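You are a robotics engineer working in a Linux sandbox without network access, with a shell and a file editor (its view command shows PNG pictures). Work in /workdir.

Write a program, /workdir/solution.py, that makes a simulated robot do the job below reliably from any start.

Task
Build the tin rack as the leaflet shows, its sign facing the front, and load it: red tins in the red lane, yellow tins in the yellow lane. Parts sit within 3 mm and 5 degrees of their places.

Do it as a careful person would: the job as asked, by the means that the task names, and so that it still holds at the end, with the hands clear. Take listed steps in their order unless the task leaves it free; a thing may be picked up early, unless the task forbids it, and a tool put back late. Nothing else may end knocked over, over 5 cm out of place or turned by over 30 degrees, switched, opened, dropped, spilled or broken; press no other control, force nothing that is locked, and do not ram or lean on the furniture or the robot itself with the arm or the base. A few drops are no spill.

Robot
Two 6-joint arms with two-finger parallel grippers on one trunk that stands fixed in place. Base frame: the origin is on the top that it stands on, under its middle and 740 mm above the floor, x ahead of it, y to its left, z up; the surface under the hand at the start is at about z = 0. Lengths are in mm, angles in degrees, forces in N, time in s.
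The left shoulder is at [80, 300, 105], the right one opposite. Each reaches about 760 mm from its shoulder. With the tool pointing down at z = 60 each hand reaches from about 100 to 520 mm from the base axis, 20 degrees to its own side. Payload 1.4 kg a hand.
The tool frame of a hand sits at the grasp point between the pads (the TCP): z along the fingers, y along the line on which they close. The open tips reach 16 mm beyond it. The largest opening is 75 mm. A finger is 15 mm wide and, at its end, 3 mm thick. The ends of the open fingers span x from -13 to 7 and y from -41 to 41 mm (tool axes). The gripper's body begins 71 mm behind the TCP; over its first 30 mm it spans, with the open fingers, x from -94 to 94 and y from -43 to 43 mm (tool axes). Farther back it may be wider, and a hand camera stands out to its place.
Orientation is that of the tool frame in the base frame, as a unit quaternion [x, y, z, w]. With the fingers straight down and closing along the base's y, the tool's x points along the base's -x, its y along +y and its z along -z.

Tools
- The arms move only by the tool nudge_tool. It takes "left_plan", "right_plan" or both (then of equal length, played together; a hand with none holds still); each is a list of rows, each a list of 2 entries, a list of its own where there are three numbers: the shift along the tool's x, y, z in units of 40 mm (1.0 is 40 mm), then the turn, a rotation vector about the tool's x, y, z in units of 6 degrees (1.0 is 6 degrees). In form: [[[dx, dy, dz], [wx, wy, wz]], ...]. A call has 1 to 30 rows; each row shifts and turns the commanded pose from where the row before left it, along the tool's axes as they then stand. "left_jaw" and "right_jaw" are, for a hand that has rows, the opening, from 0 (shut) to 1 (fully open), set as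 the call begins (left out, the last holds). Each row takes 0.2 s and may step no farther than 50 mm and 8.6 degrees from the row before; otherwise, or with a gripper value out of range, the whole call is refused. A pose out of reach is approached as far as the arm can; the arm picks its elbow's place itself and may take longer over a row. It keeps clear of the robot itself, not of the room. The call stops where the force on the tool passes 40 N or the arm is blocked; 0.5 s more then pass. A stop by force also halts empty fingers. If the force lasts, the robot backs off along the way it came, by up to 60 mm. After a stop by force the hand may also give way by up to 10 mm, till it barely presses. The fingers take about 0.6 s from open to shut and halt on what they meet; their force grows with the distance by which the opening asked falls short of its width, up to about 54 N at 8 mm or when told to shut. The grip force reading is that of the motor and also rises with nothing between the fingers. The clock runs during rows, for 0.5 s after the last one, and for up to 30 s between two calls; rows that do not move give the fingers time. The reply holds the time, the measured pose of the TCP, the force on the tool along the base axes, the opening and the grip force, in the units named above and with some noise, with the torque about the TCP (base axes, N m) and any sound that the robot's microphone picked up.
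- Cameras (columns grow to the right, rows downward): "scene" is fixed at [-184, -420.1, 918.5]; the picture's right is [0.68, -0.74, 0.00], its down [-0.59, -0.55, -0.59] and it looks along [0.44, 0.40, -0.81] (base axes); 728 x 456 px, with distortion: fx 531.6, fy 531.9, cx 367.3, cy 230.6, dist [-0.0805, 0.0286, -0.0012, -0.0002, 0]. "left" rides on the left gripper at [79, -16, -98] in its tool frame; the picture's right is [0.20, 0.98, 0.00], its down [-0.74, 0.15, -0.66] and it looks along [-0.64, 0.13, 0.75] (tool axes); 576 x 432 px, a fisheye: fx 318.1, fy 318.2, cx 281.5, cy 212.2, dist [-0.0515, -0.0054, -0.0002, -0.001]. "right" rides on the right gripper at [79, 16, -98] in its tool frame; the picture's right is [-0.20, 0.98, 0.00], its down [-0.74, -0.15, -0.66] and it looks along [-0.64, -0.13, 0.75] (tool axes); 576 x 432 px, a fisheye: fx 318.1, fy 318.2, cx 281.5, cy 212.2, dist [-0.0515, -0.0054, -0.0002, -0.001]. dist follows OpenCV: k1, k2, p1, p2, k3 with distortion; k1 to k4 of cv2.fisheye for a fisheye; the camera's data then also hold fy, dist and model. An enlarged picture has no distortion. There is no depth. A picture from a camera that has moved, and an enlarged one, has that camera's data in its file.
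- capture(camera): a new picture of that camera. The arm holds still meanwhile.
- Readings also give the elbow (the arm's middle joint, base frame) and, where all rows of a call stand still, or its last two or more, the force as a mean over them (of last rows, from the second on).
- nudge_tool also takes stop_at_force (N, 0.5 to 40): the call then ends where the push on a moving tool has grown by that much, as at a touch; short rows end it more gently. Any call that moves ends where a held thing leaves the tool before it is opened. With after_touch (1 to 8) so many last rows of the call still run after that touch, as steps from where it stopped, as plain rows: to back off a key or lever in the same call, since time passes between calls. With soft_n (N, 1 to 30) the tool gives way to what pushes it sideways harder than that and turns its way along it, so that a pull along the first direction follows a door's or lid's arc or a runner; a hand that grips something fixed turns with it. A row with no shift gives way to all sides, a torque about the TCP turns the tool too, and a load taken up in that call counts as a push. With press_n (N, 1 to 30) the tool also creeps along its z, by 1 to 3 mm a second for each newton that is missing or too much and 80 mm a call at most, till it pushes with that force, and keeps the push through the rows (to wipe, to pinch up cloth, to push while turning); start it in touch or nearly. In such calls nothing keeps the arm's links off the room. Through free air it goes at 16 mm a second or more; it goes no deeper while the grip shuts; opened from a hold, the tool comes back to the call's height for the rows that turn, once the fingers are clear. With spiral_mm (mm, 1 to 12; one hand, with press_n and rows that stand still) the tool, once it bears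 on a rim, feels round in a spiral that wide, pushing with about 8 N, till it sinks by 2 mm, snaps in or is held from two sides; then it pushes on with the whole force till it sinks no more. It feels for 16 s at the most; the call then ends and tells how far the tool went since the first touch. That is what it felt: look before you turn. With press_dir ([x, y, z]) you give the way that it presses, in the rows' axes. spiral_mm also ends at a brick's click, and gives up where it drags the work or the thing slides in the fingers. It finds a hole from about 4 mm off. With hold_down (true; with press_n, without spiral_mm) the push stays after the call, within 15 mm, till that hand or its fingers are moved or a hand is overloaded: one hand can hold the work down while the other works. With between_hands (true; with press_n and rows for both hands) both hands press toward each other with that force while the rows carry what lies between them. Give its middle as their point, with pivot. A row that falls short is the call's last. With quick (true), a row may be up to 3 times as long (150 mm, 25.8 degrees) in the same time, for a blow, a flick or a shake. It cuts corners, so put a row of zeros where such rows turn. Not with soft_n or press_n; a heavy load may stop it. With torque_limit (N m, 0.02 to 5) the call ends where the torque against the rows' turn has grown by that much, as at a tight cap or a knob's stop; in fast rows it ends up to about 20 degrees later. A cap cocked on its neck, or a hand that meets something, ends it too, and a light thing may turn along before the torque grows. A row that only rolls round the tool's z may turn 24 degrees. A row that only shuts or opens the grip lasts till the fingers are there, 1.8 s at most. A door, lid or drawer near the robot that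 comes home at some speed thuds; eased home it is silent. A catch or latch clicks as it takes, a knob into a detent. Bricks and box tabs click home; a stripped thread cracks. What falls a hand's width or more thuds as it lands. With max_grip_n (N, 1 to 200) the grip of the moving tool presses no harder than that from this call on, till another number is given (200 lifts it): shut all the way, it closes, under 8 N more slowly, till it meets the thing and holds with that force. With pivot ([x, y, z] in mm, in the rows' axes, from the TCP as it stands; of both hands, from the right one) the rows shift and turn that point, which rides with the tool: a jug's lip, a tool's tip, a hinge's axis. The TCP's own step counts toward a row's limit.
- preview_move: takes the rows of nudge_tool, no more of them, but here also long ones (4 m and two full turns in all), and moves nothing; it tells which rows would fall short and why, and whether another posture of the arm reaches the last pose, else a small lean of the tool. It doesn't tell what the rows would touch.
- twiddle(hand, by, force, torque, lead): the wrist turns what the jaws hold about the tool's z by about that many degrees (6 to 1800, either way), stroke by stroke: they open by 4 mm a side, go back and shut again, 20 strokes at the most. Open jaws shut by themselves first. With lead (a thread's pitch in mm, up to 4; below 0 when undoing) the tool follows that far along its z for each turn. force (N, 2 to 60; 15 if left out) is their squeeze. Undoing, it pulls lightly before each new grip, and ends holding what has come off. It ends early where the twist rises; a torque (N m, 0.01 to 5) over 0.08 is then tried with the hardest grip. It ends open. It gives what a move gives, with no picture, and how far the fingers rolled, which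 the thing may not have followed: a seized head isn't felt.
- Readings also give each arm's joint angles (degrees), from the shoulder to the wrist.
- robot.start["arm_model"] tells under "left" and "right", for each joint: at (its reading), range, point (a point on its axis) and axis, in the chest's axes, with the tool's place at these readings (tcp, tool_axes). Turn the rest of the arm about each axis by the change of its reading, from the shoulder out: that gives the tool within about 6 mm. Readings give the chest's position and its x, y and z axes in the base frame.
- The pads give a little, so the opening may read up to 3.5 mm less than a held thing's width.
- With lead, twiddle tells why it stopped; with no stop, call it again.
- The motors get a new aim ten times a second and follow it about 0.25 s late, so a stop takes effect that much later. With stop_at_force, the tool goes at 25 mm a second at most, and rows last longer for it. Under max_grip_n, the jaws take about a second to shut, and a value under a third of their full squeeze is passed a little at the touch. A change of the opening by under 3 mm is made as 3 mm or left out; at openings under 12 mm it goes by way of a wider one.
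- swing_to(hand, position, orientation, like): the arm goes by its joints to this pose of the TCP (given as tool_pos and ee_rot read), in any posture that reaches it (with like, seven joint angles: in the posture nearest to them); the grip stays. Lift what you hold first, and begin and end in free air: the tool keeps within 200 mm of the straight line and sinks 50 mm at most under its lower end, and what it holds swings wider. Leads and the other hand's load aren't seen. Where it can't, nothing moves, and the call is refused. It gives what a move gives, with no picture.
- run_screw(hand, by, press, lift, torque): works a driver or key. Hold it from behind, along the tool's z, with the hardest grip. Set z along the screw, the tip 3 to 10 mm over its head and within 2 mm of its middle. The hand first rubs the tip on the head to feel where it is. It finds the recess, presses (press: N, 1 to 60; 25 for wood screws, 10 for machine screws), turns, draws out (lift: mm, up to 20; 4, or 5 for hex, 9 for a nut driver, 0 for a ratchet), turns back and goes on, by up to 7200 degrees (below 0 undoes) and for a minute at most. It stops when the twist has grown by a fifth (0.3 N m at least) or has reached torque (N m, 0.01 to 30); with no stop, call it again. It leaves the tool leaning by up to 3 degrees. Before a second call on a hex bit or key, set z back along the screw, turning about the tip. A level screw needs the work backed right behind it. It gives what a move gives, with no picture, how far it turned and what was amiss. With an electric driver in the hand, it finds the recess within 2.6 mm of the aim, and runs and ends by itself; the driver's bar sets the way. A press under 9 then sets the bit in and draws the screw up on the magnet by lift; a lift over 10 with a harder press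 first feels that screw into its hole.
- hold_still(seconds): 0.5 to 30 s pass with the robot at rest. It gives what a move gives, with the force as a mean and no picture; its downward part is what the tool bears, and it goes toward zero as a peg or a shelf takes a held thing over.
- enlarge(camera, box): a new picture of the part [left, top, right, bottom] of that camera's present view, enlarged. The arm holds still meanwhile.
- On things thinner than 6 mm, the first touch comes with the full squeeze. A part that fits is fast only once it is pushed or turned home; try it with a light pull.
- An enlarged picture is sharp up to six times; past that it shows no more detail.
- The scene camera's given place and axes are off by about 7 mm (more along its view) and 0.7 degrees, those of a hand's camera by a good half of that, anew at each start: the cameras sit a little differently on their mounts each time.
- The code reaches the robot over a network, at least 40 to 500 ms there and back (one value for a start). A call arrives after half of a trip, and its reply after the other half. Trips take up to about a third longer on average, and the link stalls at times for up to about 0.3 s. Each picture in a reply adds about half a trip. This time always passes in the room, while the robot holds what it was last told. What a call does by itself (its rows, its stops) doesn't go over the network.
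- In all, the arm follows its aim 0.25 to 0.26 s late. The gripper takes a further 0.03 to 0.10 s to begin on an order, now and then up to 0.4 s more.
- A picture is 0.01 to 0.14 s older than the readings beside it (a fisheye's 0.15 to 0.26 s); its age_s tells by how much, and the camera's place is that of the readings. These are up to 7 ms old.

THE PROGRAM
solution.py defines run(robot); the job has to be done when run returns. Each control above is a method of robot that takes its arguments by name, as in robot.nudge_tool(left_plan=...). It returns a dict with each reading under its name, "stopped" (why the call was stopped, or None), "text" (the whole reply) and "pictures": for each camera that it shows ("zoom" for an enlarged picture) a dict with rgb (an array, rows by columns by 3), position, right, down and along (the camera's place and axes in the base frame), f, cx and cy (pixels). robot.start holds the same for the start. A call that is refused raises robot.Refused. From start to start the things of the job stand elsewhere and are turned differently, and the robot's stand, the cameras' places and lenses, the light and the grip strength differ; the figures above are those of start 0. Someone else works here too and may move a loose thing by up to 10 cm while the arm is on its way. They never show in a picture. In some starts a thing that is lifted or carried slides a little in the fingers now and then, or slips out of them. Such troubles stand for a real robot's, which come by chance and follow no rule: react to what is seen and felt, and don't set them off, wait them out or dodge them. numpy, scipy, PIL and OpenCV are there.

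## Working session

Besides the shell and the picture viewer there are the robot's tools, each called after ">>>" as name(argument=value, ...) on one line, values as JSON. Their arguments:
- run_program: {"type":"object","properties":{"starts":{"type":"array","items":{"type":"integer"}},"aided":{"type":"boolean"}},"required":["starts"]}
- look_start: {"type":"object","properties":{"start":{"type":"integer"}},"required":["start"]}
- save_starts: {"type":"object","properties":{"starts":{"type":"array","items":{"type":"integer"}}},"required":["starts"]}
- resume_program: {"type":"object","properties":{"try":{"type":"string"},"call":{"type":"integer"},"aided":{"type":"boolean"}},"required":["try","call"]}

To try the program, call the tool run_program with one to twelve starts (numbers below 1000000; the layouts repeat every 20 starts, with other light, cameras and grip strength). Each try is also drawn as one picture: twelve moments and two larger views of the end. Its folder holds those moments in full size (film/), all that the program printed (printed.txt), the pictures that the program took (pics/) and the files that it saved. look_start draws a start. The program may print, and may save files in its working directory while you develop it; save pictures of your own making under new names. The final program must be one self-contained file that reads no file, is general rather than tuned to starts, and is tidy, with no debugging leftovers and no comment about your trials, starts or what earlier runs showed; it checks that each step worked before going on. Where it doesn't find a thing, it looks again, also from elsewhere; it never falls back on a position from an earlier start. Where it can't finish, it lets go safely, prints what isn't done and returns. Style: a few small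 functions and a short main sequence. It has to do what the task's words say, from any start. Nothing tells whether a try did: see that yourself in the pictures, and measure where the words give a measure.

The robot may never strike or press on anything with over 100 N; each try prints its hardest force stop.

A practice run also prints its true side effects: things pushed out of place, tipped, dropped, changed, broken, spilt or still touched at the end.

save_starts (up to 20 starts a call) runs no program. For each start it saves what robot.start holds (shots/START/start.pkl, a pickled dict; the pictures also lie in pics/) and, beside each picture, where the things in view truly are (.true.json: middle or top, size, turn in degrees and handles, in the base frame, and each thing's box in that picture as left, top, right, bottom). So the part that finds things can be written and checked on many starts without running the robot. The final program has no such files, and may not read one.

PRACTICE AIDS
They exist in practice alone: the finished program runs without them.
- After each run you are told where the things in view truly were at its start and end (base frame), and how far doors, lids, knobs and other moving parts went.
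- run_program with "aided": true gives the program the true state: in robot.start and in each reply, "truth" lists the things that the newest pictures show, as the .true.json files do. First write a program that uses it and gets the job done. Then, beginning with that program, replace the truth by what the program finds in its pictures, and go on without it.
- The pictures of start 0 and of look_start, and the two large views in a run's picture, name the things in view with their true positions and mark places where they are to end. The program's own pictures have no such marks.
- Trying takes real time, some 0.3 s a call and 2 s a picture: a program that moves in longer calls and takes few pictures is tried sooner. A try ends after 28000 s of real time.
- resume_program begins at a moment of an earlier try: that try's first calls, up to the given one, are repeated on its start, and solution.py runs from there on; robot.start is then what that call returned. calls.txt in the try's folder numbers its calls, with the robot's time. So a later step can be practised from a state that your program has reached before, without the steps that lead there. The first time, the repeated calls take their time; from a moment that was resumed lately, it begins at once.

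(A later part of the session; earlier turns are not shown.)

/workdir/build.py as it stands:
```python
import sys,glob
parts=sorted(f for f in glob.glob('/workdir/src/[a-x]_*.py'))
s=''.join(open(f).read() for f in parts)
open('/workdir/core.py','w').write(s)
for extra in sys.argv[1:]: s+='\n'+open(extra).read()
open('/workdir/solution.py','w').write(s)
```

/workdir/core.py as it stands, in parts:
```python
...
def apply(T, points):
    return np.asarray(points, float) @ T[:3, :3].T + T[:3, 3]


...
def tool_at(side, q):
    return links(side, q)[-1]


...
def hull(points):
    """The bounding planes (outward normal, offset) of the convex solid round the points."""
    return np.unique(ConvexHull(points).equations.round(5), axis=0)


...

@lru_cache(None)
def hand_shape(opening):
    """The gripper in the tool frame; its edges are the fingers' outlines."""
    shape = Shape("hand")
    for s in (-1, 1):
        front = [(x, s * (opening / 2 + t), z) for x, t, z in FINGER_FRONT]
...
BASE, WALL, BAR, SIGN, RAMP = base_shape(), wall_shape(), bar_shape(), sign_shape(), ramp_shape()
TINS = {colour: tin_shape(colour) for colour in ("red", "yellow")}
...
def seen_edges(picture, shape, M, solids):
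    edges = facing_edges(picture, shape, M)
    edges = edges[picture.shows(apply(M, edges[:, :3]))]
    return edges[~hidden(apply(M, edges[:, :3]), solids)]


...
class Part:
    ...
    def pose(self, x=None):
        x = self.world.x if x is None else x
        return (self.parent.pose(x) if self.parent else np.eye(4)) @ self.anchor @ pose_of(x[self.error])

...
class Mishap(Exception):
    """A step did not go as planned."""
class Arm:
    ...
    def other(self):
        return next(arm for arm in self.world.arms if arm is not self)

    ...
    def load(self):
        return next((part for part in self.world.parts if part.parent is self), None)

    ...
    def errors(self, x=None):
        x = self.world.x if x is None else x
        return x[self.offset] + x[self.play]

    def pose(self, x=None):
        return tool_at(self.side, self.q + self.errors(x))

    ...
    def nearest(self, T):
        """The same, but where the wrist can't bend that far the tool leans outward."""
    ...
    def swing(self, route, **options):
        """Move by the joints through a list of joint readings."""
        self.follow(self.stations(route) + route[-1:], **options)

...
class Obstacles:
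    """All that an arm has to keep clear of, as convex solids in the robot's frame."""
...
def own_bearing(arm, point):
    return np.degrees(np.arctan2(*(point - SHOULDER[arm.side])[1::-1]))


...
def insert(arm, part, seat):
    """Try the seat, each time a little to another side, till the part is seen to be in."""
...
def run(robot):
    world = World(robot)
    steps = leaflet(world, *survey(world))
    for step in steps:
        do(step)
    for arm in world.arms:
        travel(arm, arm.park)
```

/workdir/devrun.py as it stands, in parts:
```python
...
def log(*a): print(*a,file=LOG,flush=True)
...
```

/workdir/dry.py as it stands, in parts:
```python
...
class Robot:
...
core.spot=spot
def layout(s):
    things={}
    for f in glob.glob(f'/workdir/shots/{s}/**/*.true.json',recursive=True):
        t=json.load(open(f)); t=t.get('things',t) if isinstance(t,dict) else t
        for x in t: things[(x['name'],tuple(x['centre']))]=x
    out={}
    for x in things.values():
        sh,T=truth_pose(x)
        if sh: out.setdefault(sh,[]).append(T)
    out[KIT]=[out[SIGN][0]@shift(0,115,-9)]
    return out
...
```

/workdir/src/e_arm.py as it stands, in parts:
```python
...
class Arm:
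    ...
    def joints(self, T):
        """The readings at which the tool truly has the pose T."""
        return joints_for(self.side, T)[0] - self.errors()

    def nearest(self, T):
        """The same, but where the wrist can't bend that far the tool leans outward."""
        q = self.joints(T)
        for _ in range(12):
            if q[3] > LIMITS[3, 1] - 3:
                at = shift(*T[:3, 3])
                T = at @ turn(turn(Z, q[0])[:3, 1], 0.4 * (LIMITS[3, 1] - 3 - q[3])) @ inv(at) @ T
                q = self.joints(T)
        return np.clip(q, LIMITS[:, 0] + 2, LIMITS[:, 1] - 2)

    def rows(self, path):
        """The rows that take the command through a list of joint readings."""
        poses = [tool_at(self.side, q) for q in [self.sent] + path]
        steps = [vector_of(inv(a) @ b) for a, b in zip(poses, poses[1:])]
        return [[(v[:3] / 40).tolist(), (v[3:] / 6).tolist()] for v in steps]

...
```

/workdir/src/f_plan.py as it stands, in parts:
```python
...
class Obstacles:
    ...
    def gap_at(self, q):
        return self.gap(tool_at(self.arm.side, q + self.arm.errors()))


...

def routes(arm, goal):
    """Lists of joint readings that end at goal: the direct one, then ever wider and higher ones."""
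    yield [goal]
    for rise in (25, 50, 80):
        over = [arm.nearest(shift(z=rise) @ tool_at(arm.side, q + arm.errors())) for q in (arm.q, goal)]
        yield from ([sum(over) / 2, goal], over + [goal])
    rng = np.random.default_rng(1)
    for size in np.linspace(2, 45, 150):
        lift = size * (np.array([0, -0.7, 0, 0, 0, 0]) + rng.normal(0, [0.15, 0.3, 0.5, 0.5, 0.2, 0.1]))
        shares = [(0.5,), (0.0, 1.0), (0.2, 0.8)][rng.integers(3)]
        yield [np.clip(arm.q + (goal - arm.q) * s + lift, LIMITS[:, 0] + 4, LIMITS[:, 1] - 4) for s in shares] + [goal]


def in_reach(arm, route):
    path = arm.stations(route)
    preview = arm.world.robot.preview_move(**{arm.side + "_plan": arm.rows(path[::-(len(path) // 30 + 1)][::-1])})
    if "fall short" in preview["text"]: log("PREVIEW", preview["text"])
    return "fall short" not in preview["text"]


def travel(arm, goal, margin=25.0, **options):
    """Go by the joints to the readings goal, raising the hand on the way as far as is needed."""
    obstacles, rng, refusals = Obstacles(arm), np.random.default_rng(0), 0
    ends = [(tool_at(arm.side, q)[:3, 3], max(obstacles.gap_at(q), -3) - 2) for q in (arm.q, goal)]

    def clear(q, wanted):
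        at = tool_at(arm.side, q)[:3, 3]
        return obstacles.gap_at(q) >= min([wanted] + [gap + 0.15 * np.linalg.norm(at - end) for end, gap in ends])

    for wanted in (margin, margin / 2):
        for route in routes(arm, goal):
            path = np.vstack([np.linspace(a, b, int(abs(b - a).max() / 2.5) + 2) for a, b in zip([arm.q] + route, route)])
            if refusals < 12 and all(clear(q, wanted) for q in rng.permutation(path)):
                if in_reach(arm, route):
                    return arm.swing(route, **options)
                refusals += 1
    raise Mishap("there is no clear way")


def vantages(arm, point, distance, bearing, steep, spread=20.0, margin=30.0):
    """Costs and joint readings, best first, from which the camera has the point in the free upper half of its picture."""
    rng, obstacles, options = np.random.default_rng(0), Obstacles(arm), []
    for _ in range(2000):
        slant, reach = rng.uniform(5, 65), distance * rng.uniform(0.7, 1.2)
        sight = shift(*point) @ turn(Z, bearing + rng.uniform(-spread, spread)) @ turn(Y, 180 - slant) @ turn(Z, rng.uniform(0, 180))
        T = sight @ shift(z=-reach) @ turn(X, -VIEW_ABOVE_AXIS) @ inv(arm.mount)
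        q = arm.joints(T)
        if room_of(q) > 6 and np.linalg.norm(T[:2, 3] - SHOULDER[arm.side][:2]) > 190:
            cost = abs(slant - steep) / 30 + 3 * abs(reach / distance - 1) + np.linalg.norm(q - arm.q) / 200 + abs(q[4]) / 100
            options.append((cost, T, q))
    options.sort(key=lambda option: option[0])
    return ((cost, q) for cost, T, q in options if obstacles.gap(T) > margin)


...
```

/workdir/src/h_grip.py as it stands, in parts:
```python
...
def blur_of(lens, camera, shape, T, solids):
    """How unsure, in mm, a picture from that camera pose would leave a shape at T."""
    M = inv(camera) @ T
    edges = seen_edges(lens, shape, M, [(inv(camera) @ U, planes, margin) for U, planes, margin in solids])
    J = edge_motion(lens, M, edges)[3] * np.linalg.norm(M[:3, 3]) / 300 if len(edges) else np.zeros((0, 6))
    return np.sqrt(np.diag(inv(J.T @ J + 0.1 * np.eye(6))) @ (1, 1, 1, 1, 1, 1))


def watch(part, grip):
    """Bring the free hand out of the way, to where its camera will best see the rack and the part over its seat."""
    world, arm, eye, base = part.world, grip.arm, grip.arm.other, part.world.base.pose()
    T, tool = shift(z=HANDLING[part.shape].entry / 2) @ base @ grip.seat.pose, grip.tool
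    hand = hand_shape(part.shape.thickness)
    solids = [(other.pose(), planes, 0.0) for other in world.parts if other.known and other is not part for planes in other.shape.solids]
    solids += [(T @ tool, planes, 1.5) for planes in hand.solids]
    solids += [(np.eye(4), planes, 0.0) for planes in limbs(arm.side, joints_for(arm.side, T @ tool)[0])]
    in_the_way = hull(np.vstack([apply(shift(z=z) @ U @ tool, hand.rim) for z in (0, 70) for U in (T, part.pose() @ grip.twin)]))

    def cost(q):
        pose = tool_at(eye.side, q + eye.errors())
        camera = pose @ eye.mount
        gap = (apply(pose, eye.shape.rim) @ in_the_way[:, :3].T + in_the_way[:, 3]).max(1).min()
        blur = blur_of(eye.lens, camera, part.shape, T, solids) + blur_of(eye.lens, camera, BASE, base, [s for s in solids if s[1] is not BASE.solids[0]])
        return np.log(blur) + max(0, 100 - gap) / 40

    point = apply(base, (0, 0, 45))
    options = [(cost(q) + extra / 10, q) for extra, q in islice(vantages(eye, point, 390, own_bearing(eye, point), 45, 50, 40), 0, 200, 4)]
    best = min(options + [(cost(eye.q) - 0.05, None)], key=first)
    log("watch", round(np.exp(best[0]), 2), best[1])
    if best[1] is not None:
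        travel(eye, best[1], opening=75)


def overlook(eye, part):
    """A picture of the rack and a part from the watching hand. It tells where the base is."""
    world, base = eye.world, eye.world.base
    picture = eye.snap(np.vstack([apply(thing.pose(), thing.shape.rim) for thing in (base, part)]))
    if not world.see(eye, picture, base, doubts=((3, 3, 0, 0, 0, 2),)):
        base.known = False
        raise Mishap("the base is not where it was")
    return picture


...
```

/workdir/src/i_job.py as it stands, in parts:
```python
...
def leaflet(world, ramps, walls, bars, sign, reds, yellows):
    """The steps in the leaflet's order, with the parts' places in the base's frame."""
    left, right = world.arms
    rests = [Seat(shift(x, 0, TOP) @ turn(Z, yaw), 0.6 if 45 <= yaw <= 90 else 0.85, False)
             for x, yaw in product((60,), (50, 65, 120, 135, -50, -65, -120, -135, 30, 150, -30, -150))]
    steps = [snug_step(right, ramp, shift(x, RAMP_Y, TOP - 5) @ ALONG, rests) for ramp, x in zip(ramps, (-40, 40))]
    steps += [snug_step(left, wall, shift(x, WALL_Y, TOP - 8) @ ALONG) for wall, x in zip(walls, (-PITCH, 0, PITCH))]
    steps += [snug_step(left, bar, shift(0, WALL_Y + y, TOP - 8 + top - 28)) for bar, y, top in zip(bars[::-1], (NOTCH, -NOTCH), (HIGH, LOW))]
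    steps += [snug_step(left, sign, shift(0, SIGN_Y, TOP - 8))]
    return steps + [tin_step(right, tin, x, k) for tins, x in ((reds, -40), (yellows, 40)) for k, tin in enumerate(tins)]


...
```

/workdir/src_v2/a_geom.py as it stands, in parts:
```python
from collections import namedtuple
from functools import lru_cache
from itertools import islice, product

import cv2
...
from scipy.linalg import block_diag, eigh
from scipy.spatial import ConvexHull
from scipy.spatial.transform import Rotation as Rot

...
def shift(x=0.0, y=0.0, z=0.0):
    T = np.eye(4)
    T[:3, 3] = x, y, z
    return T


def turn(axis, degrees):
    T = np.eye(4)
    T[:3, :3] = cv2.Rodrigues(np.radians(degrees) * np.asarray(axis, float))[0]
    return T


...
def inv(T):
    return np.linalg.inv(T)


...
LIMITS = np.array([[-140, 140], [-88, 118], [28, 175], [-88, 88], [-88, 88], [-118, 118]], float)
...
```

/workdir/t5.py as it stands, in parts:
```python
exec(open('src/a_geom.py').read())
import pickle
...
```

```bash
cd /workdir; cat > t13.py <<'E'
import dry,traceback
from dry import *
_tr=core.travel
def tr(arm,goal,*a,**k):
    try: return _tr(arm,goal,*a,**k)
    except Mishap:
        o=Obstacles(arm); print('   caller',[f.name for f in traceback.extract_stack()][-4:-1],arm.side,'load',bool(arm.load))
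        names=['mast','footL','footR','leaflet','basket']+['limb']*4+['hand']+[p.shape.name for p in arm.world.parts if p.known and p.parent is not arm for _ in p.shape.solids]
        for s in np.linspace(0,1,9):
            q=arm.q+(goal-arm.q)*s; T=tool_at(arm.side,q); P=apply(T,o.points); d=np.maximum.reduceat(o.planes[:,:3]@P.T+o.planes[:,3:],o.starts).min(1)
            print('     ',q.round(),T[:3,3].round(),round(d.min()),names[d.argmin()])
        print('   other',arm.other.q.round(),arm.other.pose()[:3,3].round())
        raise KeyboardInterrupt
core.travel=tr
for s in map(int,sys.argv[1].split(',')):
    dry.TRUTH=layout(s); dry.R=Robot(pickle.load(open(f'/workdir/shots/{s}/start.pkl','rb')))
    try: core.run(dry.R)
    except KeyboardInterrupt: pass
E
export OMP_NUM_THREADS=1; python3 t13.py 3,6,1
```

```text
   caller ['advance', 'bring', 'place'] left load True
      [ -2.   9. 103.  68.   0.   4.] [327. 286.  90.] 34 wall
      [ -9.   8. 105.  68.   0.  -0.] [317. 261.  89.] 8 wall
      [-15.   6. 107.  67.   0.  -5.] [305. 237.  88.] -2 wall
      [-22.   5. 109.  67.   0.  -9.] [292. 215.  86.] -1 wall
      [-28.   3. 111.  66.   0. -13.] [276. 196.  85.] 1 wall
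      [-35.   2. 112.  66.   0. -18.] [260. 178.  83.] -3 cross bar
      [-41.   0. 114.  65.   0. -22.] [242. 163.  81.] -3 cross bar
      [-48.  -1. 116.  65.   0. -27.] [224. 149.  79.] -3 cross bar
      [-54.  -3. 118.  64.   0. -31.] [205. 138.  77.] 7 wall
   other [ 45. -27. 107.  62.  17.  -0.] [195. -96. 230.]
   caller ['advance', 'bring', 'place'] left load True
      [-12.  -0. 113.  67.   0.  12.] [279. 245.  90.] 38 parts board
      [-19.  -1. 114.  67.   0.   7.] [269. 224.  88.] 30 wall
      [-26.  -1. 115.  67.   0.   1.] [257. 205.  87.] 2 wall
      [-32.  -2. 116.  66.  -0.  -4.] [243. 187.  85.] 0 wall
      [-39.  -3. 117.  66.  -0.  -9.] [229. 170.  84.] -2 wall
      [-46.  -3. 118.  66.  -0. -14.] [213. 156.  82.] -1 wall
      [-53.  -4. 118.  65.  -0. -20.] [197. 142.  80.] -3 cross bar
      [-60.  -4. 119.  65.  -0. -25.] [179. 130.  79.] -2 cross bar
      [-67.  -5. 120.  65.  -0. -30.] [161. 120.  77.] 7 wall
   other [ 28. -24. 105.  72.  29.  92.] [ 269. -142.  229.]
   caller ['advance', 'bring', 'place'] left load True
      [-54.  66.  30.  80.  10. -40.] [398. -64.  11.] 16 wall
      [-50.  60.  36.  79.   8. -42.] [413. -38.  36.] 27 parts board
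      [-46.  53.  43.  78.   7. -44.] [424. -10.  60.] 18 wall
      [-43.  47.  49.  76.   5. -46.] [431.  19.  81.] -2 wall
      [-39.  40.  56.  75.   3. -48.] [434.  50. 101.] -3 wall
      [-36.  34.  62.  74.   2. -50.] [433.  81. 118.] 2 wall
      [-32.  27.  69.  73.   0. -52.] [428. 112. 133.] 13 wall
      [-29.  21.  75.  71.  -1. -54.] [419. 141. 145.] 22 wall
      [-25.  14.  82.  70.  -3. -57.] [407. 170. 154.] 32 wall
   other [ 72. -10. 105.  50. -21.  41.] [243. -21. 204.]
```

```bash
cd /workdir; python3 - <<'E'
p='src/f_plan.py'
s=open(p).read()
a=s.index("def routes("); b=s.index("def in_reach(")
s=s[:a]+'''def routes(arm, goal, clear):
    """Clear ways to the readings goal, the shortest first, through places drawn at random above the direct one."""
    rng, nodes = np.random.default_rng(1), [arm.q, goal]

    def passable(a, b):
        return all(map(clear, rng.permutation(np.linspace(a, b, int(abs(b - a).max() / 2.5) + 2))))

    if passable(*nodes):
        yield [goal]
    for size in np.linspace(20, 170, 200):
        T = tool_at(arm.side, arm.q + arm.errors() + (goal - arm.q) * np.clip(rng.uniform(-0.4, 1.4), 0, 1))
        q = arm.nearest(shift(*size * np.r_[rng.normal(0, 0.3, 2), rng.uniform(0.2, 1)]) @ T)
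        if len(nodes) < 70 and clear(q):
            nodes.append(q)
    lengths, checked = cdist(nodes, nodes) + 5, set()
    lengths[0, 1] = 0
    while True:
        before, way = dijkstra(lengths, indices=0, return_predecessors=True)[1], [1]
        while way[0] > 0:
            way.insert(0, before[way[0]])
        if way[0] < 0:
            return
        blocked = next((leg for leg in zip(way, way[1:]) if leg not in checked and not passable(nodes[leg[0]], nodes[leg[1]])), None)
        checked.update(takewhile(lambda leg: leg != blocked, zip(way, way[1:])))
        if not blocked:
            yield [nodes[i] for i in way[1:]]
        lengths[blocked or (slice(None), way[1])] = 0


'''+s[b:]
a=s.index("def travel("); b=s.index("def vantages(")
s=s[:a]+'''def travel(arm, goal, margin=25.0, **options):
    """Go by the joints to the readings goal, keeping clear by the margin except near both ends."""
    obstacles = Obstacles(arm)
    ends = [(tool_at(arm.side, q)[:3, 3], max(obstacles.gap_at(q), -3) - 2) for q in (arm.q, goal)]

    def clear(q, share):
        at = tool_at(arm.side, q)[:3, 3]
        return obstacles.gap_at(q) >= min([share * margin] + [gap + share * 0.15 * np.linalg.norm(at - end) for end, gap in ends])

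    for share in (1, 0.6, 0.3):
        for route in islice(routes(arm, goal, partial(clear, share=share)), 4):
            if in_reach(arm, route):
                return arm.swing(route, **options)
    raise Mishap("there is no clear way")


'''+s[b:]
open(p,'w').write(s)
p='src/a_geom.py'
s=open(p).read()
s=s.replace("from functools import lru_cache\nfrom itertools import islice, product\n","from functools import lru_cache, partial\nfrom itertools import islice, product, takewhile\n")
s=s.replace("from scipy.spatial import ConvexHull\n","from scipy.sparse.csgraph import dijkstra\nfrom scipy.spatial import ConvexHull\nfrom scipy.spatial.distance import cdist\n")
open(p,'w').write(s)
E
python3 build.py devrun.py
python3 - <<'E'
s=open('/workdir/dry.py').read()
s=s.replace("def layout(s):","""_travel=core.travel
def travel(arm,*a,**k):
    t0=time.process_time(); r=_travel(arm,*a,**k); dt=time.process_time()-t0
    if dt>2: print('    slow travel',round(dt,1),arm.load and arm.load.shape.name)
core.travel=travel
def layout(s):""")
open('/workdir/dry.py','w').write(s)
E
export OMP_NUM_THREADS=1 OPENBLAS_NUM_THREADS=1; (timeout 560 python3 dry.py 15,0,1,2,3,4,5,6,7,8 > /tmp/d1.txt 2>&1 &) ; timeout 560 python3 dry.py 9,10,11,12,13,14,16,17,18,19 > /tmp/d2.txt 2>&1; sleep 15; cat /tmp/d1.txt /tmp/d2.txt
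```

```text
    slow travel 4.3 wall
15 ok sim 499 calls 209 pics 113 cpu 35
    slow travel 6.0 wall
0 ok sim 491 calls 207 pics 112 cpu 37
    slow travel 2.8 wall
    MISHAP red tin there is no clear way
    MISHAP red tin there is no clear way
    MISHAP red tin there is no clear way
    MISHAP red tin there is no clear way
1 ok sim 519 calls 218 pics 112 cpu 40
    slow travel 5.3 wall
2 ok sim 471 calls 198 pics 109 cpu 33
    MISHAP ramp there is no clear way
    MISHAP ramp there is no clear way
    MISHAP ramp there is no clear way
    MISHAP ramp there is no clear way
    MISHAP ramp there is no clear way
3 FAIL KeyboardInterrupt() <module> > run > do > <lambda> > <genexpr> sim 69 calls 26 pics 12 cpu 30
    slow travel 3.9 wall
4 ok sim 504 calls 206 pics 118 cpu 32
    slow travel 3.7 wall
5 ok sim 503 calls 213 pics 114 cpu 28
    slow travel 4.1 wall
    MISHAP red tin there is no clear way
    MISHAP red tin there is no clear way
    MISHAP red tin there is no clear way
    MISHAP red tin there is no clear way
    MISHAP red tin there is no clear way
6 FAIL KeyboardInterrupt() <module> > run > do > <lambda> > <genexpr> sim 325 calls 135 pics 78 cpu 30
    slow travel 3.8 wall
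7 ok sim 586 calls 239 pics 123 cpu 31
    MISHAP ramp there is no clear way
    MISHAP ramp there is no clear way
    MISHAP ramp there is no clear way
    MISHAP ramp there is no clear way
    MISHAP ramp there is no clear way
8 FAIL KeyboardInterrupt() <module> > run > do > <lambda> > <genexpr> sim 65 calls 26 pics 13 cpu 21
    MISHAP ramp there is no clear way
    MISHAP ramp there is no clear way
    MISHAP ramp there is no clear way
    MISHAP ramp there is no clear way
    MISHAP ramp there is no clear way
9 FAIL KeyboardInterrupt() <module> > run > do > <lambda> > <genexpr> sim 129 calls 49 pics 23 cpu 35
    slow travel 4.1 wall
    slow travel 3.0 wall
10 ok sim 503 calls 208 pics 118 cpu 39
    slow travel 5.0 wall
    slow travel 2.9 wall
11 ok sim 509 calls 214 pics 114 cpu 38
    MISHAP ramp there is no clear way
    MISHAP ramp there is no clear way
    MISHAP ramp there is no clear way
    MISHAP ramp there is no clear way
    MISHAP ramp there is no clear way
12 FAIL KeyboardInterrupt() <module> > run > do > <lambda> > <genexpr> sim 76 calls 29 pics 13 cpu 30
13 ok sim 501 calls 207 pics 119 cpu 34
    slow travel 3.0 wall
14 ok sim 575 calls 239 pics 127 cpu 34
    slow travel 4.1 wall
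16 ok sim 471 calls 197 pics 109 cpu 26
    slow travel 3.0 wall
17 ok sim 497 calls 207 pics 115 cpu 27
    slow travel 2.9 wall
18 ok sim 483 calls 207 pics 111 cpu 27
    slow travel 4.1 wall
19 ok sim 500 calls 211 pics 112 cpu 27
```

```bash
cd /workdir; export OMP_NUM_THREADS=1; python3 t13.py 3,8,6,1
```

```text
   caller ['advance', 'bring', 'place'] right load TrueTraceback (most recent call last):
  File "/workdir/t13.py", line 5, in tr
    try: return _tr(arm,goal,*a,**k)
                ~~~^^^^^^^^^^^^^^^^^
  File "/workdir/dry.py", line 35, in travel
    t0=time.process_time(); r=_travel(arm,*a,**k); dt=time.process_time()-t0
                              ~~~~~~~^^^^^^^^^^^^
  File "/workdir/core.py", line 855, in travel
    raise Mishap("there is no clear way")
core.Mishap: there is no clear way

During handling of the above exception, another exception occurred:

Traceback (most recent call last):
  File "/workdir/t13.py", line 17, in <module>
    try: core.run(dry.R)
         ~~~~~~~~^^^^^^^
  File "/workdir/core.py", line 1386, in run
    do(step)
    ~~^^^^^^
  File "/workdir/core.py", line 1373, in do
    if advance(step):
       ~~~~~~~^^^^^^
  File "/workdir/core.py", line 1363, in advance
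    bring(step)
    ~~~~~^^^^^^
  File "/workdir/core.py", line 1334, in bring
    place(arm, part, grip.seat)
    ~~~~~^^^^^^^^^^^^^^^^^^^^^^
  File "/workdir/core.py", line 1237, in place
    travel(arm, way_down(arm, part, seat, clearance=25)[0], 35)
    ~~~~~~^^^^^^^^^^^^^^^^^^^^^^^^^^^^^^^^^^^^^^^^^^^^^^^^^^^^^
  File "/workdir/t13.py", line 11, in tr
    print('     ',q.round(),T[:3,3].round(),round(d.min()),names[d.argmin()])
                                                           ~~~~~^^^^^^^^^^^^
IndexError: list index out of range
```

```bash
cd /workdir; sed -i "s/\['limb'\]\*4/['limb']*5/" t13.py; export OMP_NUM_THREADS=1; python3 t13.py 3,8,6,1
```

```text
   caller ['advance', 'bring', 'place'] right load True
      [-4. 59. 30. 85. -1. -6.] [ 532. -331.   59.] 80 yellow tin
      [ 3. 57. 33. 84.  0.  6.] [ 526. -276.   63.] 63 yellow tin
      [11. 56. 36. 84.  2. 18.] [ 515. -222.   66.] 27 yellow tin
      [18. 54. 38. 84.  3. 30.] [ 499. -169.   68.] -15 leaflet
      [26. 52. 41. 84.  4. 42.] [ 479. -118.   70.] -33 leaflet
      [33. 50. 44. 83.  6. 54.] [452. -68.  72.] -2 red tin
      [40. 48. 47. 83.  7. 66.] [419. -20.  74.] -9 red tin
      [48. 46. 50. 83.  9. 78.] [380.  25.  75.] -3 red tin
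      [55. 45. 53. 83. 10. 90.] [333.  65.  76.] 30 base
   other [   4.  -42.  124.   74.  -31. -103.] [247. 265. 181.]
   caller ['advance', 'bring', 'place'] right load True
      [ -3.  49.  45.  85.  26. 106.] [ 547. -291.   78.] 101 ramp
      [ 6. 50. 43. 84. 20. 85.] [ 535. -237.   74.] 51 leaflet
      [14. 51. 42. 83. 14. 65.] [ 518. -182.   73.] -6 leaflet
      [23. 52. 40. 82.  8. 45.] [ 495. -125.   73.] -46 leaflet
      [31. 53. 39. 81.  2. 24.] [466. -67.  73.] -32 leaflet
      [40. 54. 38. 80. -4.  4.] [431.  -8.  72.] -13 leaflet
      [ 48.  55.  36.  79.  -9. -16.] [391.  51.  71.] 15 base
      [ 57.  55.  35.  78. -15. -37.] [346. 107.  71.] 16 base
      [ 66.  56.  33.  77. -21. -57.] [297. 160.  72.] 25 base
   other [ 26. -35. 115.  78.  -1. 100.] [256. 346. 202.]
    slow travel 4.0 wall
   caller ['advance', 'bring', 'place'] right load True
      [ 39.  -1. 114.  55.  10.  39.] [ 275. -124.   84.] 28 yellow tin
      [ 42.   5. 104.  59.   8.  36.] [292. -92. 102.] 41 red tin
      [46. 11. 93. 62.  6. 34.] [305. -59. 116.] 18 cross bar
      [49. 18. 83. 66.  4. 32.] [314. -25. 127.] 13 wall
      [52. 24. 72. 69.  2. 29.] [317.   9. 135.] 19 cross bar
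      [55. 31. 62. 73.  1. 27.] [317.  42. 140.] 24 cross bar
      [59. 37. 51. 76. -1. 25.] [312.  73. 142.] 27 cross bar
      [62. 44. 41. 79. -3. 22.] [302. 102. 140.] 20 hand
      [65. 50. 30. 83. -5. 20.] [289. 128. 137.] -9 hand
   other [  5. -17. 121.  74. -47. -52.] [239. 216. 142.]
    slow travel 2.0 wall
   caller ['advance', 'bring', 'place'] left load True
      [-54.  66.  30.  80.  10. -40.] [398. -64.  11.] 16 wall
      [-50.  60.  36.  79.   8. -42.] [413. -38.  36.] 27 base
      [-46.  53.  43.  78.   7. -44.] [424. -10.  60.] 18 wall
      [-43.  47.  49.  76.   5. -46.] [431.  19.  81.] -2 wall
      [-39.  40.  56.  75.   3. -48.] [434.  50. 101.] -3 wall
      [-36.  34.  62.  74.   2. -50.] [433.  81. 118.] 2 wall
      [-32.  27.  69.  73.   0. -52.] [428. 112. 133.] 13 cross bar
      [-29.  21.  75.  71.  -1. -54.] [419. 141. 145.] 22 cross bar
      [-25.  14.  82.  70.  -3. -57.] [407. 170. 154.] 32 cross bar
   other [ 72. -10. 105.  50. -21.  41.] [243. -21. 204.]
```

```bash
cd /workdir; python3 - <<'E'
p='src/f_plan.py'
s=open(p).read()
old=s[s.index("    for size in np.linspace(20, 170, 200):"):s.index("        if len(nodes) < 70 and clear(q):")]
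s=s.replace(old,'''    for size in np.linspace(0.15, 1, 120):
        q = arm.q + (goal - arm.q) * np.clip(rng.uniform(-0.4, 1.4), 0, 1)
        if rng.random() < 0.5:
            q = arm.nearest(shift(*size * rng.normal([0, 0, 100], 45)) @ tool_at(arm.side, q + arm.errors()))
        else:
            q = np.clip(q + size * rng.normal([0, -35, 20, 0, 0, 0], [6, 12, 22, 18, 8, 5]), LIMITS[:, 0] + 4, LIMITS[:, 1] - 4)
''').replace("        if len(nodes) < 70 and clear(q):","        if clear(q):")
s=s.replace('''    def passable(a, b):
        return all(map(clear, rng.permutation(np.linspace(a, b, int(abs(b - a).max() / 2.5) + 2))))

    if passable(*nodes):''','''    @lru_cache(None)
    def passable(i, j):
        return all(map(clear, rng.permutation(np.linspace(nodes[i], nodes[j], int(abs(nodes[j] - nodes[i]).max() / 2.5) + 2))))

    if passable(0, 1):''')
a=s.index("    lengths, checked = cdist"); b=s.index("def in_reach(")
s=s[:a]+'''    lengths = cdist(nodes, nodes) + 10
    lengths[0, 1] = 0
    while True:
        before, way = dijkstra(lengths, indices=0, return_predecessors=True)[1], [1]
        while way[0] > 0:
            way.insert(0, before[way[0]])
        if way[0] < 0:
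            return
        legs = sorted(zip(way, way[1:]), key=min)
        blocked = next((leg for leg in legs if not passable(*leg)), None)
        if not blocked:
            yield [nodes[i] for i in way[1:]]
        lengths[blocked or (slice(None), way[1])] = 0


'''+s[b:]
open(p,'w').write(s)
p='src/a_geom.py'
s=open(p).read().replace(", takewhile","")
open(p,'w').write(s)
p='src/e_arm.py'
s=open(p).read()
a=s.index("    def nearest("); b=s.index("    def rows(")
s=s[:a]+'''    def nearest(self, T):
        """The same; but where the wrist can't bend that far the tool leans outward, and out of reach it comes nearer."""
        for _ in range(60):
            q = self.joints(T)
            at, outward = shift(*T[:3, 3]), turn(Z, q[0])
            if q[2] < LIMITS[2, 0] + 2:
                T = shift(*-(0.3 + 0.25 * (LIMITS[2, 0] + 2 - q[2])) * outward[:3, 0]) @ T
            elif q[3] > LIMITS[3, 1] - 2.9:
                T = at @ turn(outward[:3, 1], 0.4 * (LIMITS[3, 1] - 3 - q[3])) @ inv(at) @ T
            else:
                break
        return np.clip(q, LIMITS[:, 0] + 2, LIMITS[:, 1] - 2)

'''+s[b:]
open(p,'w').write(s)
p='src/h_grip.py'
s=open(p).read()
a=s.index("    in_the_way = hull("); b=s.index("def overlook(")
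s=s[:a]+'''    ends = [np.vstack([apply(shift(z=z) @ U @ tool, hand.rim) for z in (0, 70)]) for U in (T, part.pose() @ grip.twin)]
    busy = [hull(points) for points in ends + [np.vstack(ends)]]

    def cost(q):
        pose = tool_at(eye.side, q + eye.errors())
        gaps = [(apply(pose, eye.shape.rim) @ planes[:, :3].T + planes[:, 3]).max(1).min() for planes in busy]
        if min(gaps[:2]) < 45:
            return np.inf
        blur = sum(blur_of(eye.lens, pose @ eye.mount, shape, U, solids) for shape, U in ((part.shape, T), (BASE, base)))
        return np.log(blur) + max(0, 100 - gaps[2]) / 40

    point = apply(base, (0, 0, 45))
    options = [(cost(eye.q) - 0.15, eye.q)]
    for distance in (390, 480):
        if min(options, key=first)[0] > 3 or distance == 390:
            views = islice(vantages(eye, point, distance, own_bearing(eye, point), 45, 50, 40), 0, 200, 4)
            options += [(cost(q) + extra / 10, q) for extra, q in views]
    best = min(options, key=first)
    log("watch", round(np.exp(best[0]), 2), best[1])
    if best[1] is not eye.q:
        travel(eye, best[1], opening=75)


'''+s[b:]
s=s.replace("    edges = seen_edges(lens, shape, M, [(inv(camera) @ U, planes, margin) for U, planes, margin in solids])",
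"    edges = seen_edges(lens, shape, M, [(inv(camera) @ U, planes, margin) for U, planes, margin in solids if planes is not shape.solids[0]])")
open(p,'w').write(s)
p='src/i_job.py'
s=open(p).read()
s=s.replace("for k, tin in enumerate(tins)]","\n                    for k, tin in enumerate(sorted(tins, key=lambda tin: -tin.pose()[0, 3]))]").replace("(yellows, 40)) \n","(yellows, 40))\n")
open(p,'w').write(s)
E
grep -n "planes is not shape.solids" src/h_grip.py
```

```text
95:    edges = seen_edges(lens, shape, M, [(inv(camera) @ U, planes, margin) for U, planes, margin in solids if planes is not shape.solids[0]])
```

```bash
cd /workdir; python3 build.py devrun.py; cat > dryall.sh <<'E'
export OMP_NUM_THREADS=1 OPENBLAS_NUM_THREADS=1
timeout 560 python3 dry.py 15,0,1,2,3,4,5,6,7,8 > /tmp/d1.txt 2>&1 &
timeout 560 python3 dry.py 9,10,11,12,13,14,16,17,18,19 > /tmp/d2.txt 2>&1; wait; cat /tmp/d1.txt /tmp/d2.txt | uniq
E
bash dryall.sh
```

```text
    MISHAP red tin there is no clear way
15 FAIL KeyboardInterrupt() <module> > run > do > <lambda> > <genexpr> sim 329 calls 132 pics 73 cpu 16
0 ok sim 491 calls 205 pics 112 cpu 19
1 ok sim 522 calls 213 pics 112 cpu 22
    MISHAP red tin there is no clear way
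2 FAIL KeyboardInterrupt() <module> > run > do > <lambda> > <genexpr> sim 289 calls 119 pics 69 cpu 17
    MISHAP red tin there is no clear way
3 FAIL KeyboardInterrupt() <module> > run > do > <lambda> > <genexpr> sim 335 calls 138 pics 74 cpu 20
4 ok sim 498 calls 205 pics 118 cpu 23
    MISHAP red tin there is no clear way
5 FAIL KeyboardInterrupt() <module> > run > do > <lambda> > <genexpr> sim 334 calls 137 pics 74 cpu 19
    MISHAP red tin there is no clear way
6 FAIL KeyboardInterrupt() <module> > run > do > <lambda> > <genexpr> sim 290 calls 120 pics 71 cpu 20
    MISHAP red tin there is no clear way
7 FAIL KeyboardInterrupt() <module> > run > do > <lambda> > <genexpr> sim 418 calls 163 pics 83 cpu 22
    MISHAP red tin there is no clear way
8 FAIL KeyboardInterrupt() <module> > run > do > <lambda> > <genexpr> sim 318 calls 129 pics 72 cpu 20
9 ok sim 528 calls 218 pics 115 cpu 20
10 ok sim 503 calls 208 pics 118 cpu 21
11 ok sim 506 calls 214 pics 114 cpu 21
    MISHAP ramp there is no clear way
    MISHAP red tin there is no clear way
12 FAIL KeyboardInterrupt() <module> > run > do > <lambda> > <genexpr> sim 317 calls 132 pics 72 cpu 19
    MISHAP red tin there is no clear way
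13 FAIL KeyboardInterrupt() <module> > run > do > <lambda> > <genexpr> sim 339 calls 132 pics 79 cpu 21
14 ok sim 576 calls 236 pics 127 cpu 27
    MISHAP red tin there is no clear way
16 FAIL KeyboardInterrupt() <module> > run > do > <lambda> > <genexpr> sim 293 calls 119 pics 69 cpu 17
17 ok sim 489 calls 203 pics 115 cpu 23
18 ok sim 472 calls 202 pics 111 cpu 22
    MISHAP red tin there is no clear way
19 FAIL KeyboardInterrupt() <module> > run > do > <lambda> > <genexpr> sim 316 calls 131 pics 72 cpu 18
```

```bash
cd /workdir; export OMP_NUM_THREADS=1; python3 t13.py 15,2,16,12
```

```text
   caller ['advance', 'bring', 'place'] right load True
      [24. 32. 71. 73.  4. 50.] [ 433. -157.   85.] 26 yellow tin
      [29. 33. 69. 74.  2. 47.] [ 423. -124.   91.] 19 cross bar
      [35. 34. 66. 75.  1. 44.] [410. -91.  97.] -1 cross bar
      [40. 35. 64. 76. -0. 40.] [394. -60. 103.] -3 wall
      [45. 36. 61. 77. -2. 37.] [374. -29. 109.] -2 cross bar
      [50. 36. 59. 78. -3. 34.] [352.  -1. 115.] 1 wall
      [55. 37. 56. 80. -4. 31.] [327.  26. 121.] 20 wall
      [61. 38. 54. 81. -6. 28.] [299.  51. 127.] -2 hand
      [66. 39. 51. 82. -7. 25.] [269.  73. 133.] -31 hand
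   other [-67.  11.  99.  70.  -0. -23.] [188.  49.  96.]
   caller ['advance', 'bring', 'place'] right load True
      [26. 30. 76. 64. 17. 56.] [ 436. -102.   84.] 30 yellow tin
      [31. 32. 70. 66. 15. 51.] [430. -68.  92.] 19 wall
      [35. 35. 64. 68. 14. 46.] [420. -35.  99.] 5 cross bar
      [40. 37. 59. 70. 12. 40.] [406.  -1. 106.] -2 cross bar
      [44. 40. 53. 72. 11. 35.] [388.  31. 112.] -2 wall
      [49. 43. 47. 74.  9. 29.] [366.  62. 118.] 0 cross bar
      [54. 45. 42. 76.  8. 24.] [341.  91. 123.] 15 wall
      [58. 48. 36. 78.  6. 19.] [313. 118. 128.] 16 hand
      [63. 50. 30. 80.  5. 13.] [282. 142. 132.] -21 hand
   other [-58.  -6. 117.  69.  -0. -45.] [199. 139.  96.]
   caller ['advance', 'bring', 'place'] right load True
      [29. 30. 75. 64. 23. 65.] [423. -69.  84.] 30 yellow tin
      [33. 32. 72. 65. 22. 61.] [415. -41.  90.] 15 cross bar
      [37. 33. 68. 66. 21. 57.] [404. -13.  96.] -3 cross bar
      [41. 35. 64. 67. 19. 52.] [391.  15. 102.] -1 wall
      [45. 36. 60. 68. 18. 48.] [375.  42. 108.] 11 wall
      [49. 38. 56. 69. 17. 44.] [356.  69. 114.] 5 wall
      [53. 40. 52. 69. 16. 39.] [335.  94. 120.] 16 wall
      [57. 41. 49. 70. 15. 35.] [311. 118. 126.] 4 hand
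      [61. 43. 45. 71. 13. 31.] [285. 140. 131.] -20 hand
   other [-57.   2. 110.  69.  -0. -29.] [206. 110.  96.]
   caller ['advance', 'bring', 'place'] right load True
      [ 66.  42.  57.  85. -14.  69.] [299.  49.  97.] 9 hand
      [ 67.  44.  55.  85. -14.  74.] [303.  62.  94.] 5 hand
      [ 67.  45.  53.  84. -14.  78.] [306.  75.  91.] 6 hand
      [ 68.  47.  50.  84. -14.  83.] [309.  89.  87.] 8 hand
      [ 68.  49.  48.  83. -14.  88.] [311. 102.  84.] 7 hand
      [ 69.  50.  46.  83. -14.  93.] [313. 116.  81.] 9 hand
      [ 69.  52.  44.  82. -14.  97.] [314. 129.  78.] 7 hand
      [ 69.  54.  41.  82. -14. 102.] [315. 143.  75.] -2 hand
      [ 70.  55.  39.  81. -14. 107.] [315. 156.  72.] -11 hand
   other [-10. -16. 103.  81. -26. -49.] [256. 222. 191.]
```

```bash
cd /workdir; cat > t14.py <<'E'
import dry,traceback
from dry import *
_w=core.watch
def w(part,grip):
    if part.shape is TINS['red']:
        arm,eye,base=grip.arm,grip.arm.other,part.world.base.pose()
        T=shift(z=22)@base@grip.seat.pose; hand=hand_shape(53); tool=grip.tool
        pl=hull(np.vstack([apply(shift(z=z)@T@tool,hand.rim) for z in (0,70)]))
        point=apply(base,(0,0,45))
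        print('tool',(T@tool)[:3,3],(T@tool)[:3,0],(T@tool)[:3,2],arm.side)
        for d,sp in ((390,50),(480,50),(390,100)):
            V=list(vantages(eye,point,d,own_bearing(eye,point),45,sp,40))
            g=np.array([(apply(tool_at(eye.side,q),eye.shape.rim)@pl[:,:3].T+pl[:,3]).max(1).min() for _,q in V])
            print(d,sp,len(V),np.sort(g)[::-1][:12].round(), [ (V[i][1].round().tolist()) for i in np.argsort(-g)[:2]])
        raise KeyboardInterrupt
    _w(part,grip)
core.watch=w
for s in map(int,sys.argv[1].split(',')):
    dry.TRUTH=layout(s); dry.R=Robot(pickle.load(open(f'/workdir/shots/{s}/start.pkl','rb')))
    try: core.run(dry.R)
    except KeyboardInterrupt: pass
E
export OMP_NUM_THREADS=1; python3 t14.py 15,2,16
```

```text
tool [269.18  73.    84.76] [ 0.02 -1.   -0.09] [ 0.17  0.09 -0.98] right
390 50 252 [50. 24. 22. 21. 18. 18. 14. 12. 12.  9.  9.  9.] [[-5.0, -40.0, 114.0, 80.0, -31.0, -106.0], [-47.0, -38.0, 101.0, 82.0, 4.0, -103.0]]
480 50 61 [47. 42. 40. 26. 18. 18. 16. 14. 13. 11. 11.  8.] [[-3.0, -35.0, 123.0, 71.0, -39.0, -93.0], [3.0, -12.0, 111.0, 82.0, -47.0, -55.0]]
390 100 128 [44. 30. 26. 25. 19. 14. 11. 10.  8.  6.  1.  1.] [[-9.0, -34.0, 112.0, 79.0, -30.0, -89.0], [-11.0, -30.0, 116.0, 73.0, -33.0, -69.0]]
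tool [282.79 143.95  83.84] [-0.21 -0.92 -0.34] [ 0.08  0.33 -0.94] right
390 50 163 [39. 32. 26. 22. 21. 17. 14. 13. 13. 12. 10. 10.] [[-77.0, -33.0, 124.0, 67.0, 34.0, 57.0], [-68.0, -32.0, 113.0, 74.0, 24.0, 64.0]]
480 50 10 [ 42.   5.   2.  -3.  -8. -10. -13. -15. -18. -26.] [[-49.0, -49.0, 117.0, 73.0, 6.0, 111.0], [-13.0, -37.0, 114.0, 77.0, -21.0, -88.0]]
390 100 76 [15.  8.  6.  4.  3.  2.  0. -1. -3. -4. -7. -8.] [[-70.0, -24.0, 108.0, 78.0, 25.0, -21.0], [-66.0, -28.0, 119.0, 65.0, 27.0, 53.0]]
tool [285.29 139.74  83.31] [ 0.06 -0.9  -0.42] [-0.03  0.42 -0.91] right
390 50 200 [42. 40. 39. 35. 28. 28. 28. 23. 22. 22. 21. 21.] [[7.0, -30.0, 120.0, 75.0, -39.0, -83.0], [6.0, -27.0, 120.0, 74.0, -40.0, -107.0]]
480 50 15 [ 41.  33.  25.  22.  18.  11.   1.  -6. -10. -13. -15. -17.] [[1.0, -23.0, 108.0, 82.0, -32.0, -109.0], [-45.0, -48.0, 117.0, 71.0, 5.0, 109.0]]
390 100 93 [37. 30. 21. 19. 18. 16. 12. 10.  6.  5.  3.  3.] [[9.0, -8.0, 109.0, 81.0, -44.0, -50.0], [6.0, -18.0, 110.0, 80.0, -39.0, -39.0]]
```

```bash
cd /workdir; cat mont.py; grep -n "o14[1-5]\|o15[89]\|o16[0-3]" runs/019_start0/log.txt | sed 's/  */ /g' | cut -c1-120; D=runs/019_start0; python3 mont.py v/m0.png 2 0.75 1 $D/o117.jpg $D/o118.jpg $D/o142.jpg $D/o143.jpg
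```

```text
import sys,cv2,numpy as np
def mont(files,out,cols=2,scale=1.0,gamma=1.0):
    ims=[cv2.imread(f) if isinstance(f,str) else f for f in files]
    h=max(i.shape[0] for i in ims); w=max(i.shape[1] for i in ims)
    ims=[cv2.copyMakeBorder(i,0,h-i.shape[0],0,w-i.shape[1],cv2.BORDER_CONSTANT) for i in ims]
    while len(ims)%cols: ims.append(ims[0]*0)
    m=np.vstack([np.hstack(ims[j:j+cols]) for j in range(0,len(ims),cols)])
    if gamma!=1: m=(255*(m/255.)**gamma).astype(np.uint8)
    if scale!=1: m=cv2.resize(m,None,fx=scale,fy=scale,interpolation=cv2.INTER_AREA)
    cv2.imwrite(out,m)
if __name__=='__main__':
    mont(sys.argv[5:],sys.argv[1],int(sys.argv[2]),float(sys.argv[3]),float(sys.argv[4]))
683: o141 l base 0.90/0.75/163 d [-0.25 0.21 -0.2 0.09 0.04 0.02] s [1.83 2.53 2.51 0.49 0.21 0.36] 0.2s
684: o141 l yellow tin 1.00/1.00/26 d [-1.12 -1.78 5.4 0.19 3.95 0.28] s [2.76 1.9 3.24 0.77 1.71 0.8 ] 0.1s
685: o142 r base 0.69/0.29/127 d [-6.14 -0.79 2.2 0.06 0.8 0.23] s [2.29 1.12 1.89 0.27 0.35 0.33] 0.4s
686: o142 r yellow tin 0.87/0.66/60 d [-1.39 -0.18 -0.83 -0.01 -0.21 0.04] s [2.24 0.59 1.6 0.7 0.56 0.71] 0.1s
691: o143 l base 0.95/0.91/154 d [ 0.13 0.04 0.09 0.03 -0.04 0.01] s [1.07 1.16 0.67 0.2 0.17 0.22] 0.1s
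692: o143 l yellow tin 0.23/0.10/26 d [ 0.29 -0.22 -1.17 -0.09 -0.14 -0.01] s [2.06 0.88 2.21 0.77 0.85 0.4 ] 0.1s
693: o143 l yellow tin 0.91/0.62/34 d [-1.42 0.44 21.48 0.14 3.85 0.04] s [ 5.43 0.88 10.23 0.77 4.09 0.4 ] 0.1s
694: o144 r base 0.80/0.45/119 d [-7.13 2.04 1.87 0.56 0.87 0.06] s [2.42 0.88 2.24 0.29 0.4 0.34] 0.4s
695: o144 r yellow tin 0.20/0.08/51 d [ 3.36 0.01 0.07 -0. 0.09 -0.01] s [5.14 0.16 0.53 0.7 0.56 0.22] 0.2s
702: o145 l base 0.94/0.88/155 d [-0.05 -0.06 -0.11 0.01 0.01 0.01] s [1.18 1.27 0.64 0.19 0.16 0.29] 0.1s
703: o145 l yellow tin 0.87/0.28/23 d [ 0.18 -0.22 -0.94 -0.07 -0.27 0.02] s [5.44 1.32 2.43 0.75 0.97 0.35] 0.1s
704: o145 l yellow tin 0.83/0.64/23 d [ 0.4 0.53 -4.48 0.02 -0.07 -0.05] s [ 7.48 1.32 10.22 0.75 4.12 0.35] 0.1s
770: o158 l base 0.95/0.63/151 d [-0.44 0.25 0. 0.02 0.02 0.06] s [0.48 0.28 0.27 0.09 0.11 0.11] 0.1s
771: o158 l yellow tin 0.56/0.34/39 d [-0.61 -0.26 -1.34 -0.06 0.93 -0.16] s [2.86 1.91 3.4 0.78 1.7 0.81] 0.2s
772: o158 l yellow tin 0.66/0.31/44 d [-0.62 0.16 -3.05 0.02 5.04 -0.08] s [ 5.76 1.91 10.56 0.78 4.35 0.81] 0.2s
773: o158 l yellow tin 0.66/0.30/44 d [-0.64 0.18 -3.09 0.01 5.25 -0.02] s [11.54 1.91 18.35 0.78 20.47 0.81] 0.9s
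774: o159 r base 0.87/0.40/23 d [ 8.68 -0.37 -5.93 -0.66 -1.29 -0.24] s [2.26 2.3 2.55 0.33 0.4 0.37] 0.3s
775: o159 r yellow tin 0.87/0.78/62 d [ 4.46 -0.21 -0.89 0. 3.04 -0.73] s [2.24 0.61 2.25 0.7 1.66 0.72] 0.1s
777: o160 l base 0.96/0.63/158 d [-0.09 0.04 -0. 0.02 0. 0.01] s [0.67 0.32 0.33 0.08 0.12 0.12] 0.1s
778: o160 l yellow tin 0.59/0.41/41 d [ 0.62 -0.24 -1.1 -0.09 -0.22 0.02] s [1.45 1.18 2.24 0.74 0.8 0.27] 0.1s
779: o160 l yellow tin 0.56/0.41/41 d [ 0.71 -0.01 -1.3 -0. -0.36 0.01] s [ 5.23 1.18 10.24 0.74 4.08 0.27] 0.2s
780: o160 l yellow tin 0.64/0.41/47 d [ 1.56 -0.07 -6.64 -0.01 0.15 0. ] s [11.3 1.19 18.15 0.75 20.41 0.27] 0.8s
781: o161 r base 0.00/0.00/0 d [-0. 0. 0. -0. 0. -0.] s [1.18 1.45 2.22 0.26 0.29 0.19] 0.1s
782: o161 r yellow tin 0.87/0.79/62 d [ 0.1 0.01 0.09 -0. 0.03 -0.04] s [1.09 0.14 1.04 0.7 0.76 0.18] 0.0s
789: o162 l base 0.97/0.76/160 d [-0.05 0.01 -0.02 0.01 0. 0.01] s [1.02 0.87 0.42 0.11 0.13 0.27] 0.1s
790: o162 l yellow tin 0.44/0.30/34 d [-2.63 0.63 0.16 0.15 0.28 0.03] s [1.86 1.61 2.71 0.78 0.84 0.32] 0.1s
791: o162 l yellow tin 0.48/0.36/25 d [ 2.44 -0.77 -25.37 -0.2 1.18 0.06] s [ 5.35 1.61 10.35 0.78 4.09 0.32] 0.1s
792: o162 l yellow tin 0.61/0.40/38 d [ -4.4 -0.45 7.23 0.13 -27.15 0.03] s [11.36 1.61 18.21 0.79 20.41 0.32] 0.7s
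793: o163 r base 0.83/0.66/12 d [-0.39 -0.42 -0.34 -0.05 0.01 -0.01] s [1.9 1.76 2.57 0.33 0.39 0.29] 0.3s
794: o163 r yellow tin 0.03/0.02/62 d [-0.08 -0. 0.07 0. -0.01 -0. ] s [1.08 0.1 1.03 0.7 0.75 0.13] 0.2s
795: o163 r yellow tin 0.42/0.29/52 d [-8.41 -0.1 18. 0.04 -6.11 0.01] s [ 5.13 0.12 10.04 0.7 4.07 0.13] 0.2s
796: o163 r yellow tin 0.73/0.46/48 d [ 0.95 0.01 8.52 0.17 -26.69 -0. ] s [11.26 0.17 18.04 0.71 20.41 0.13] 1.0s
```

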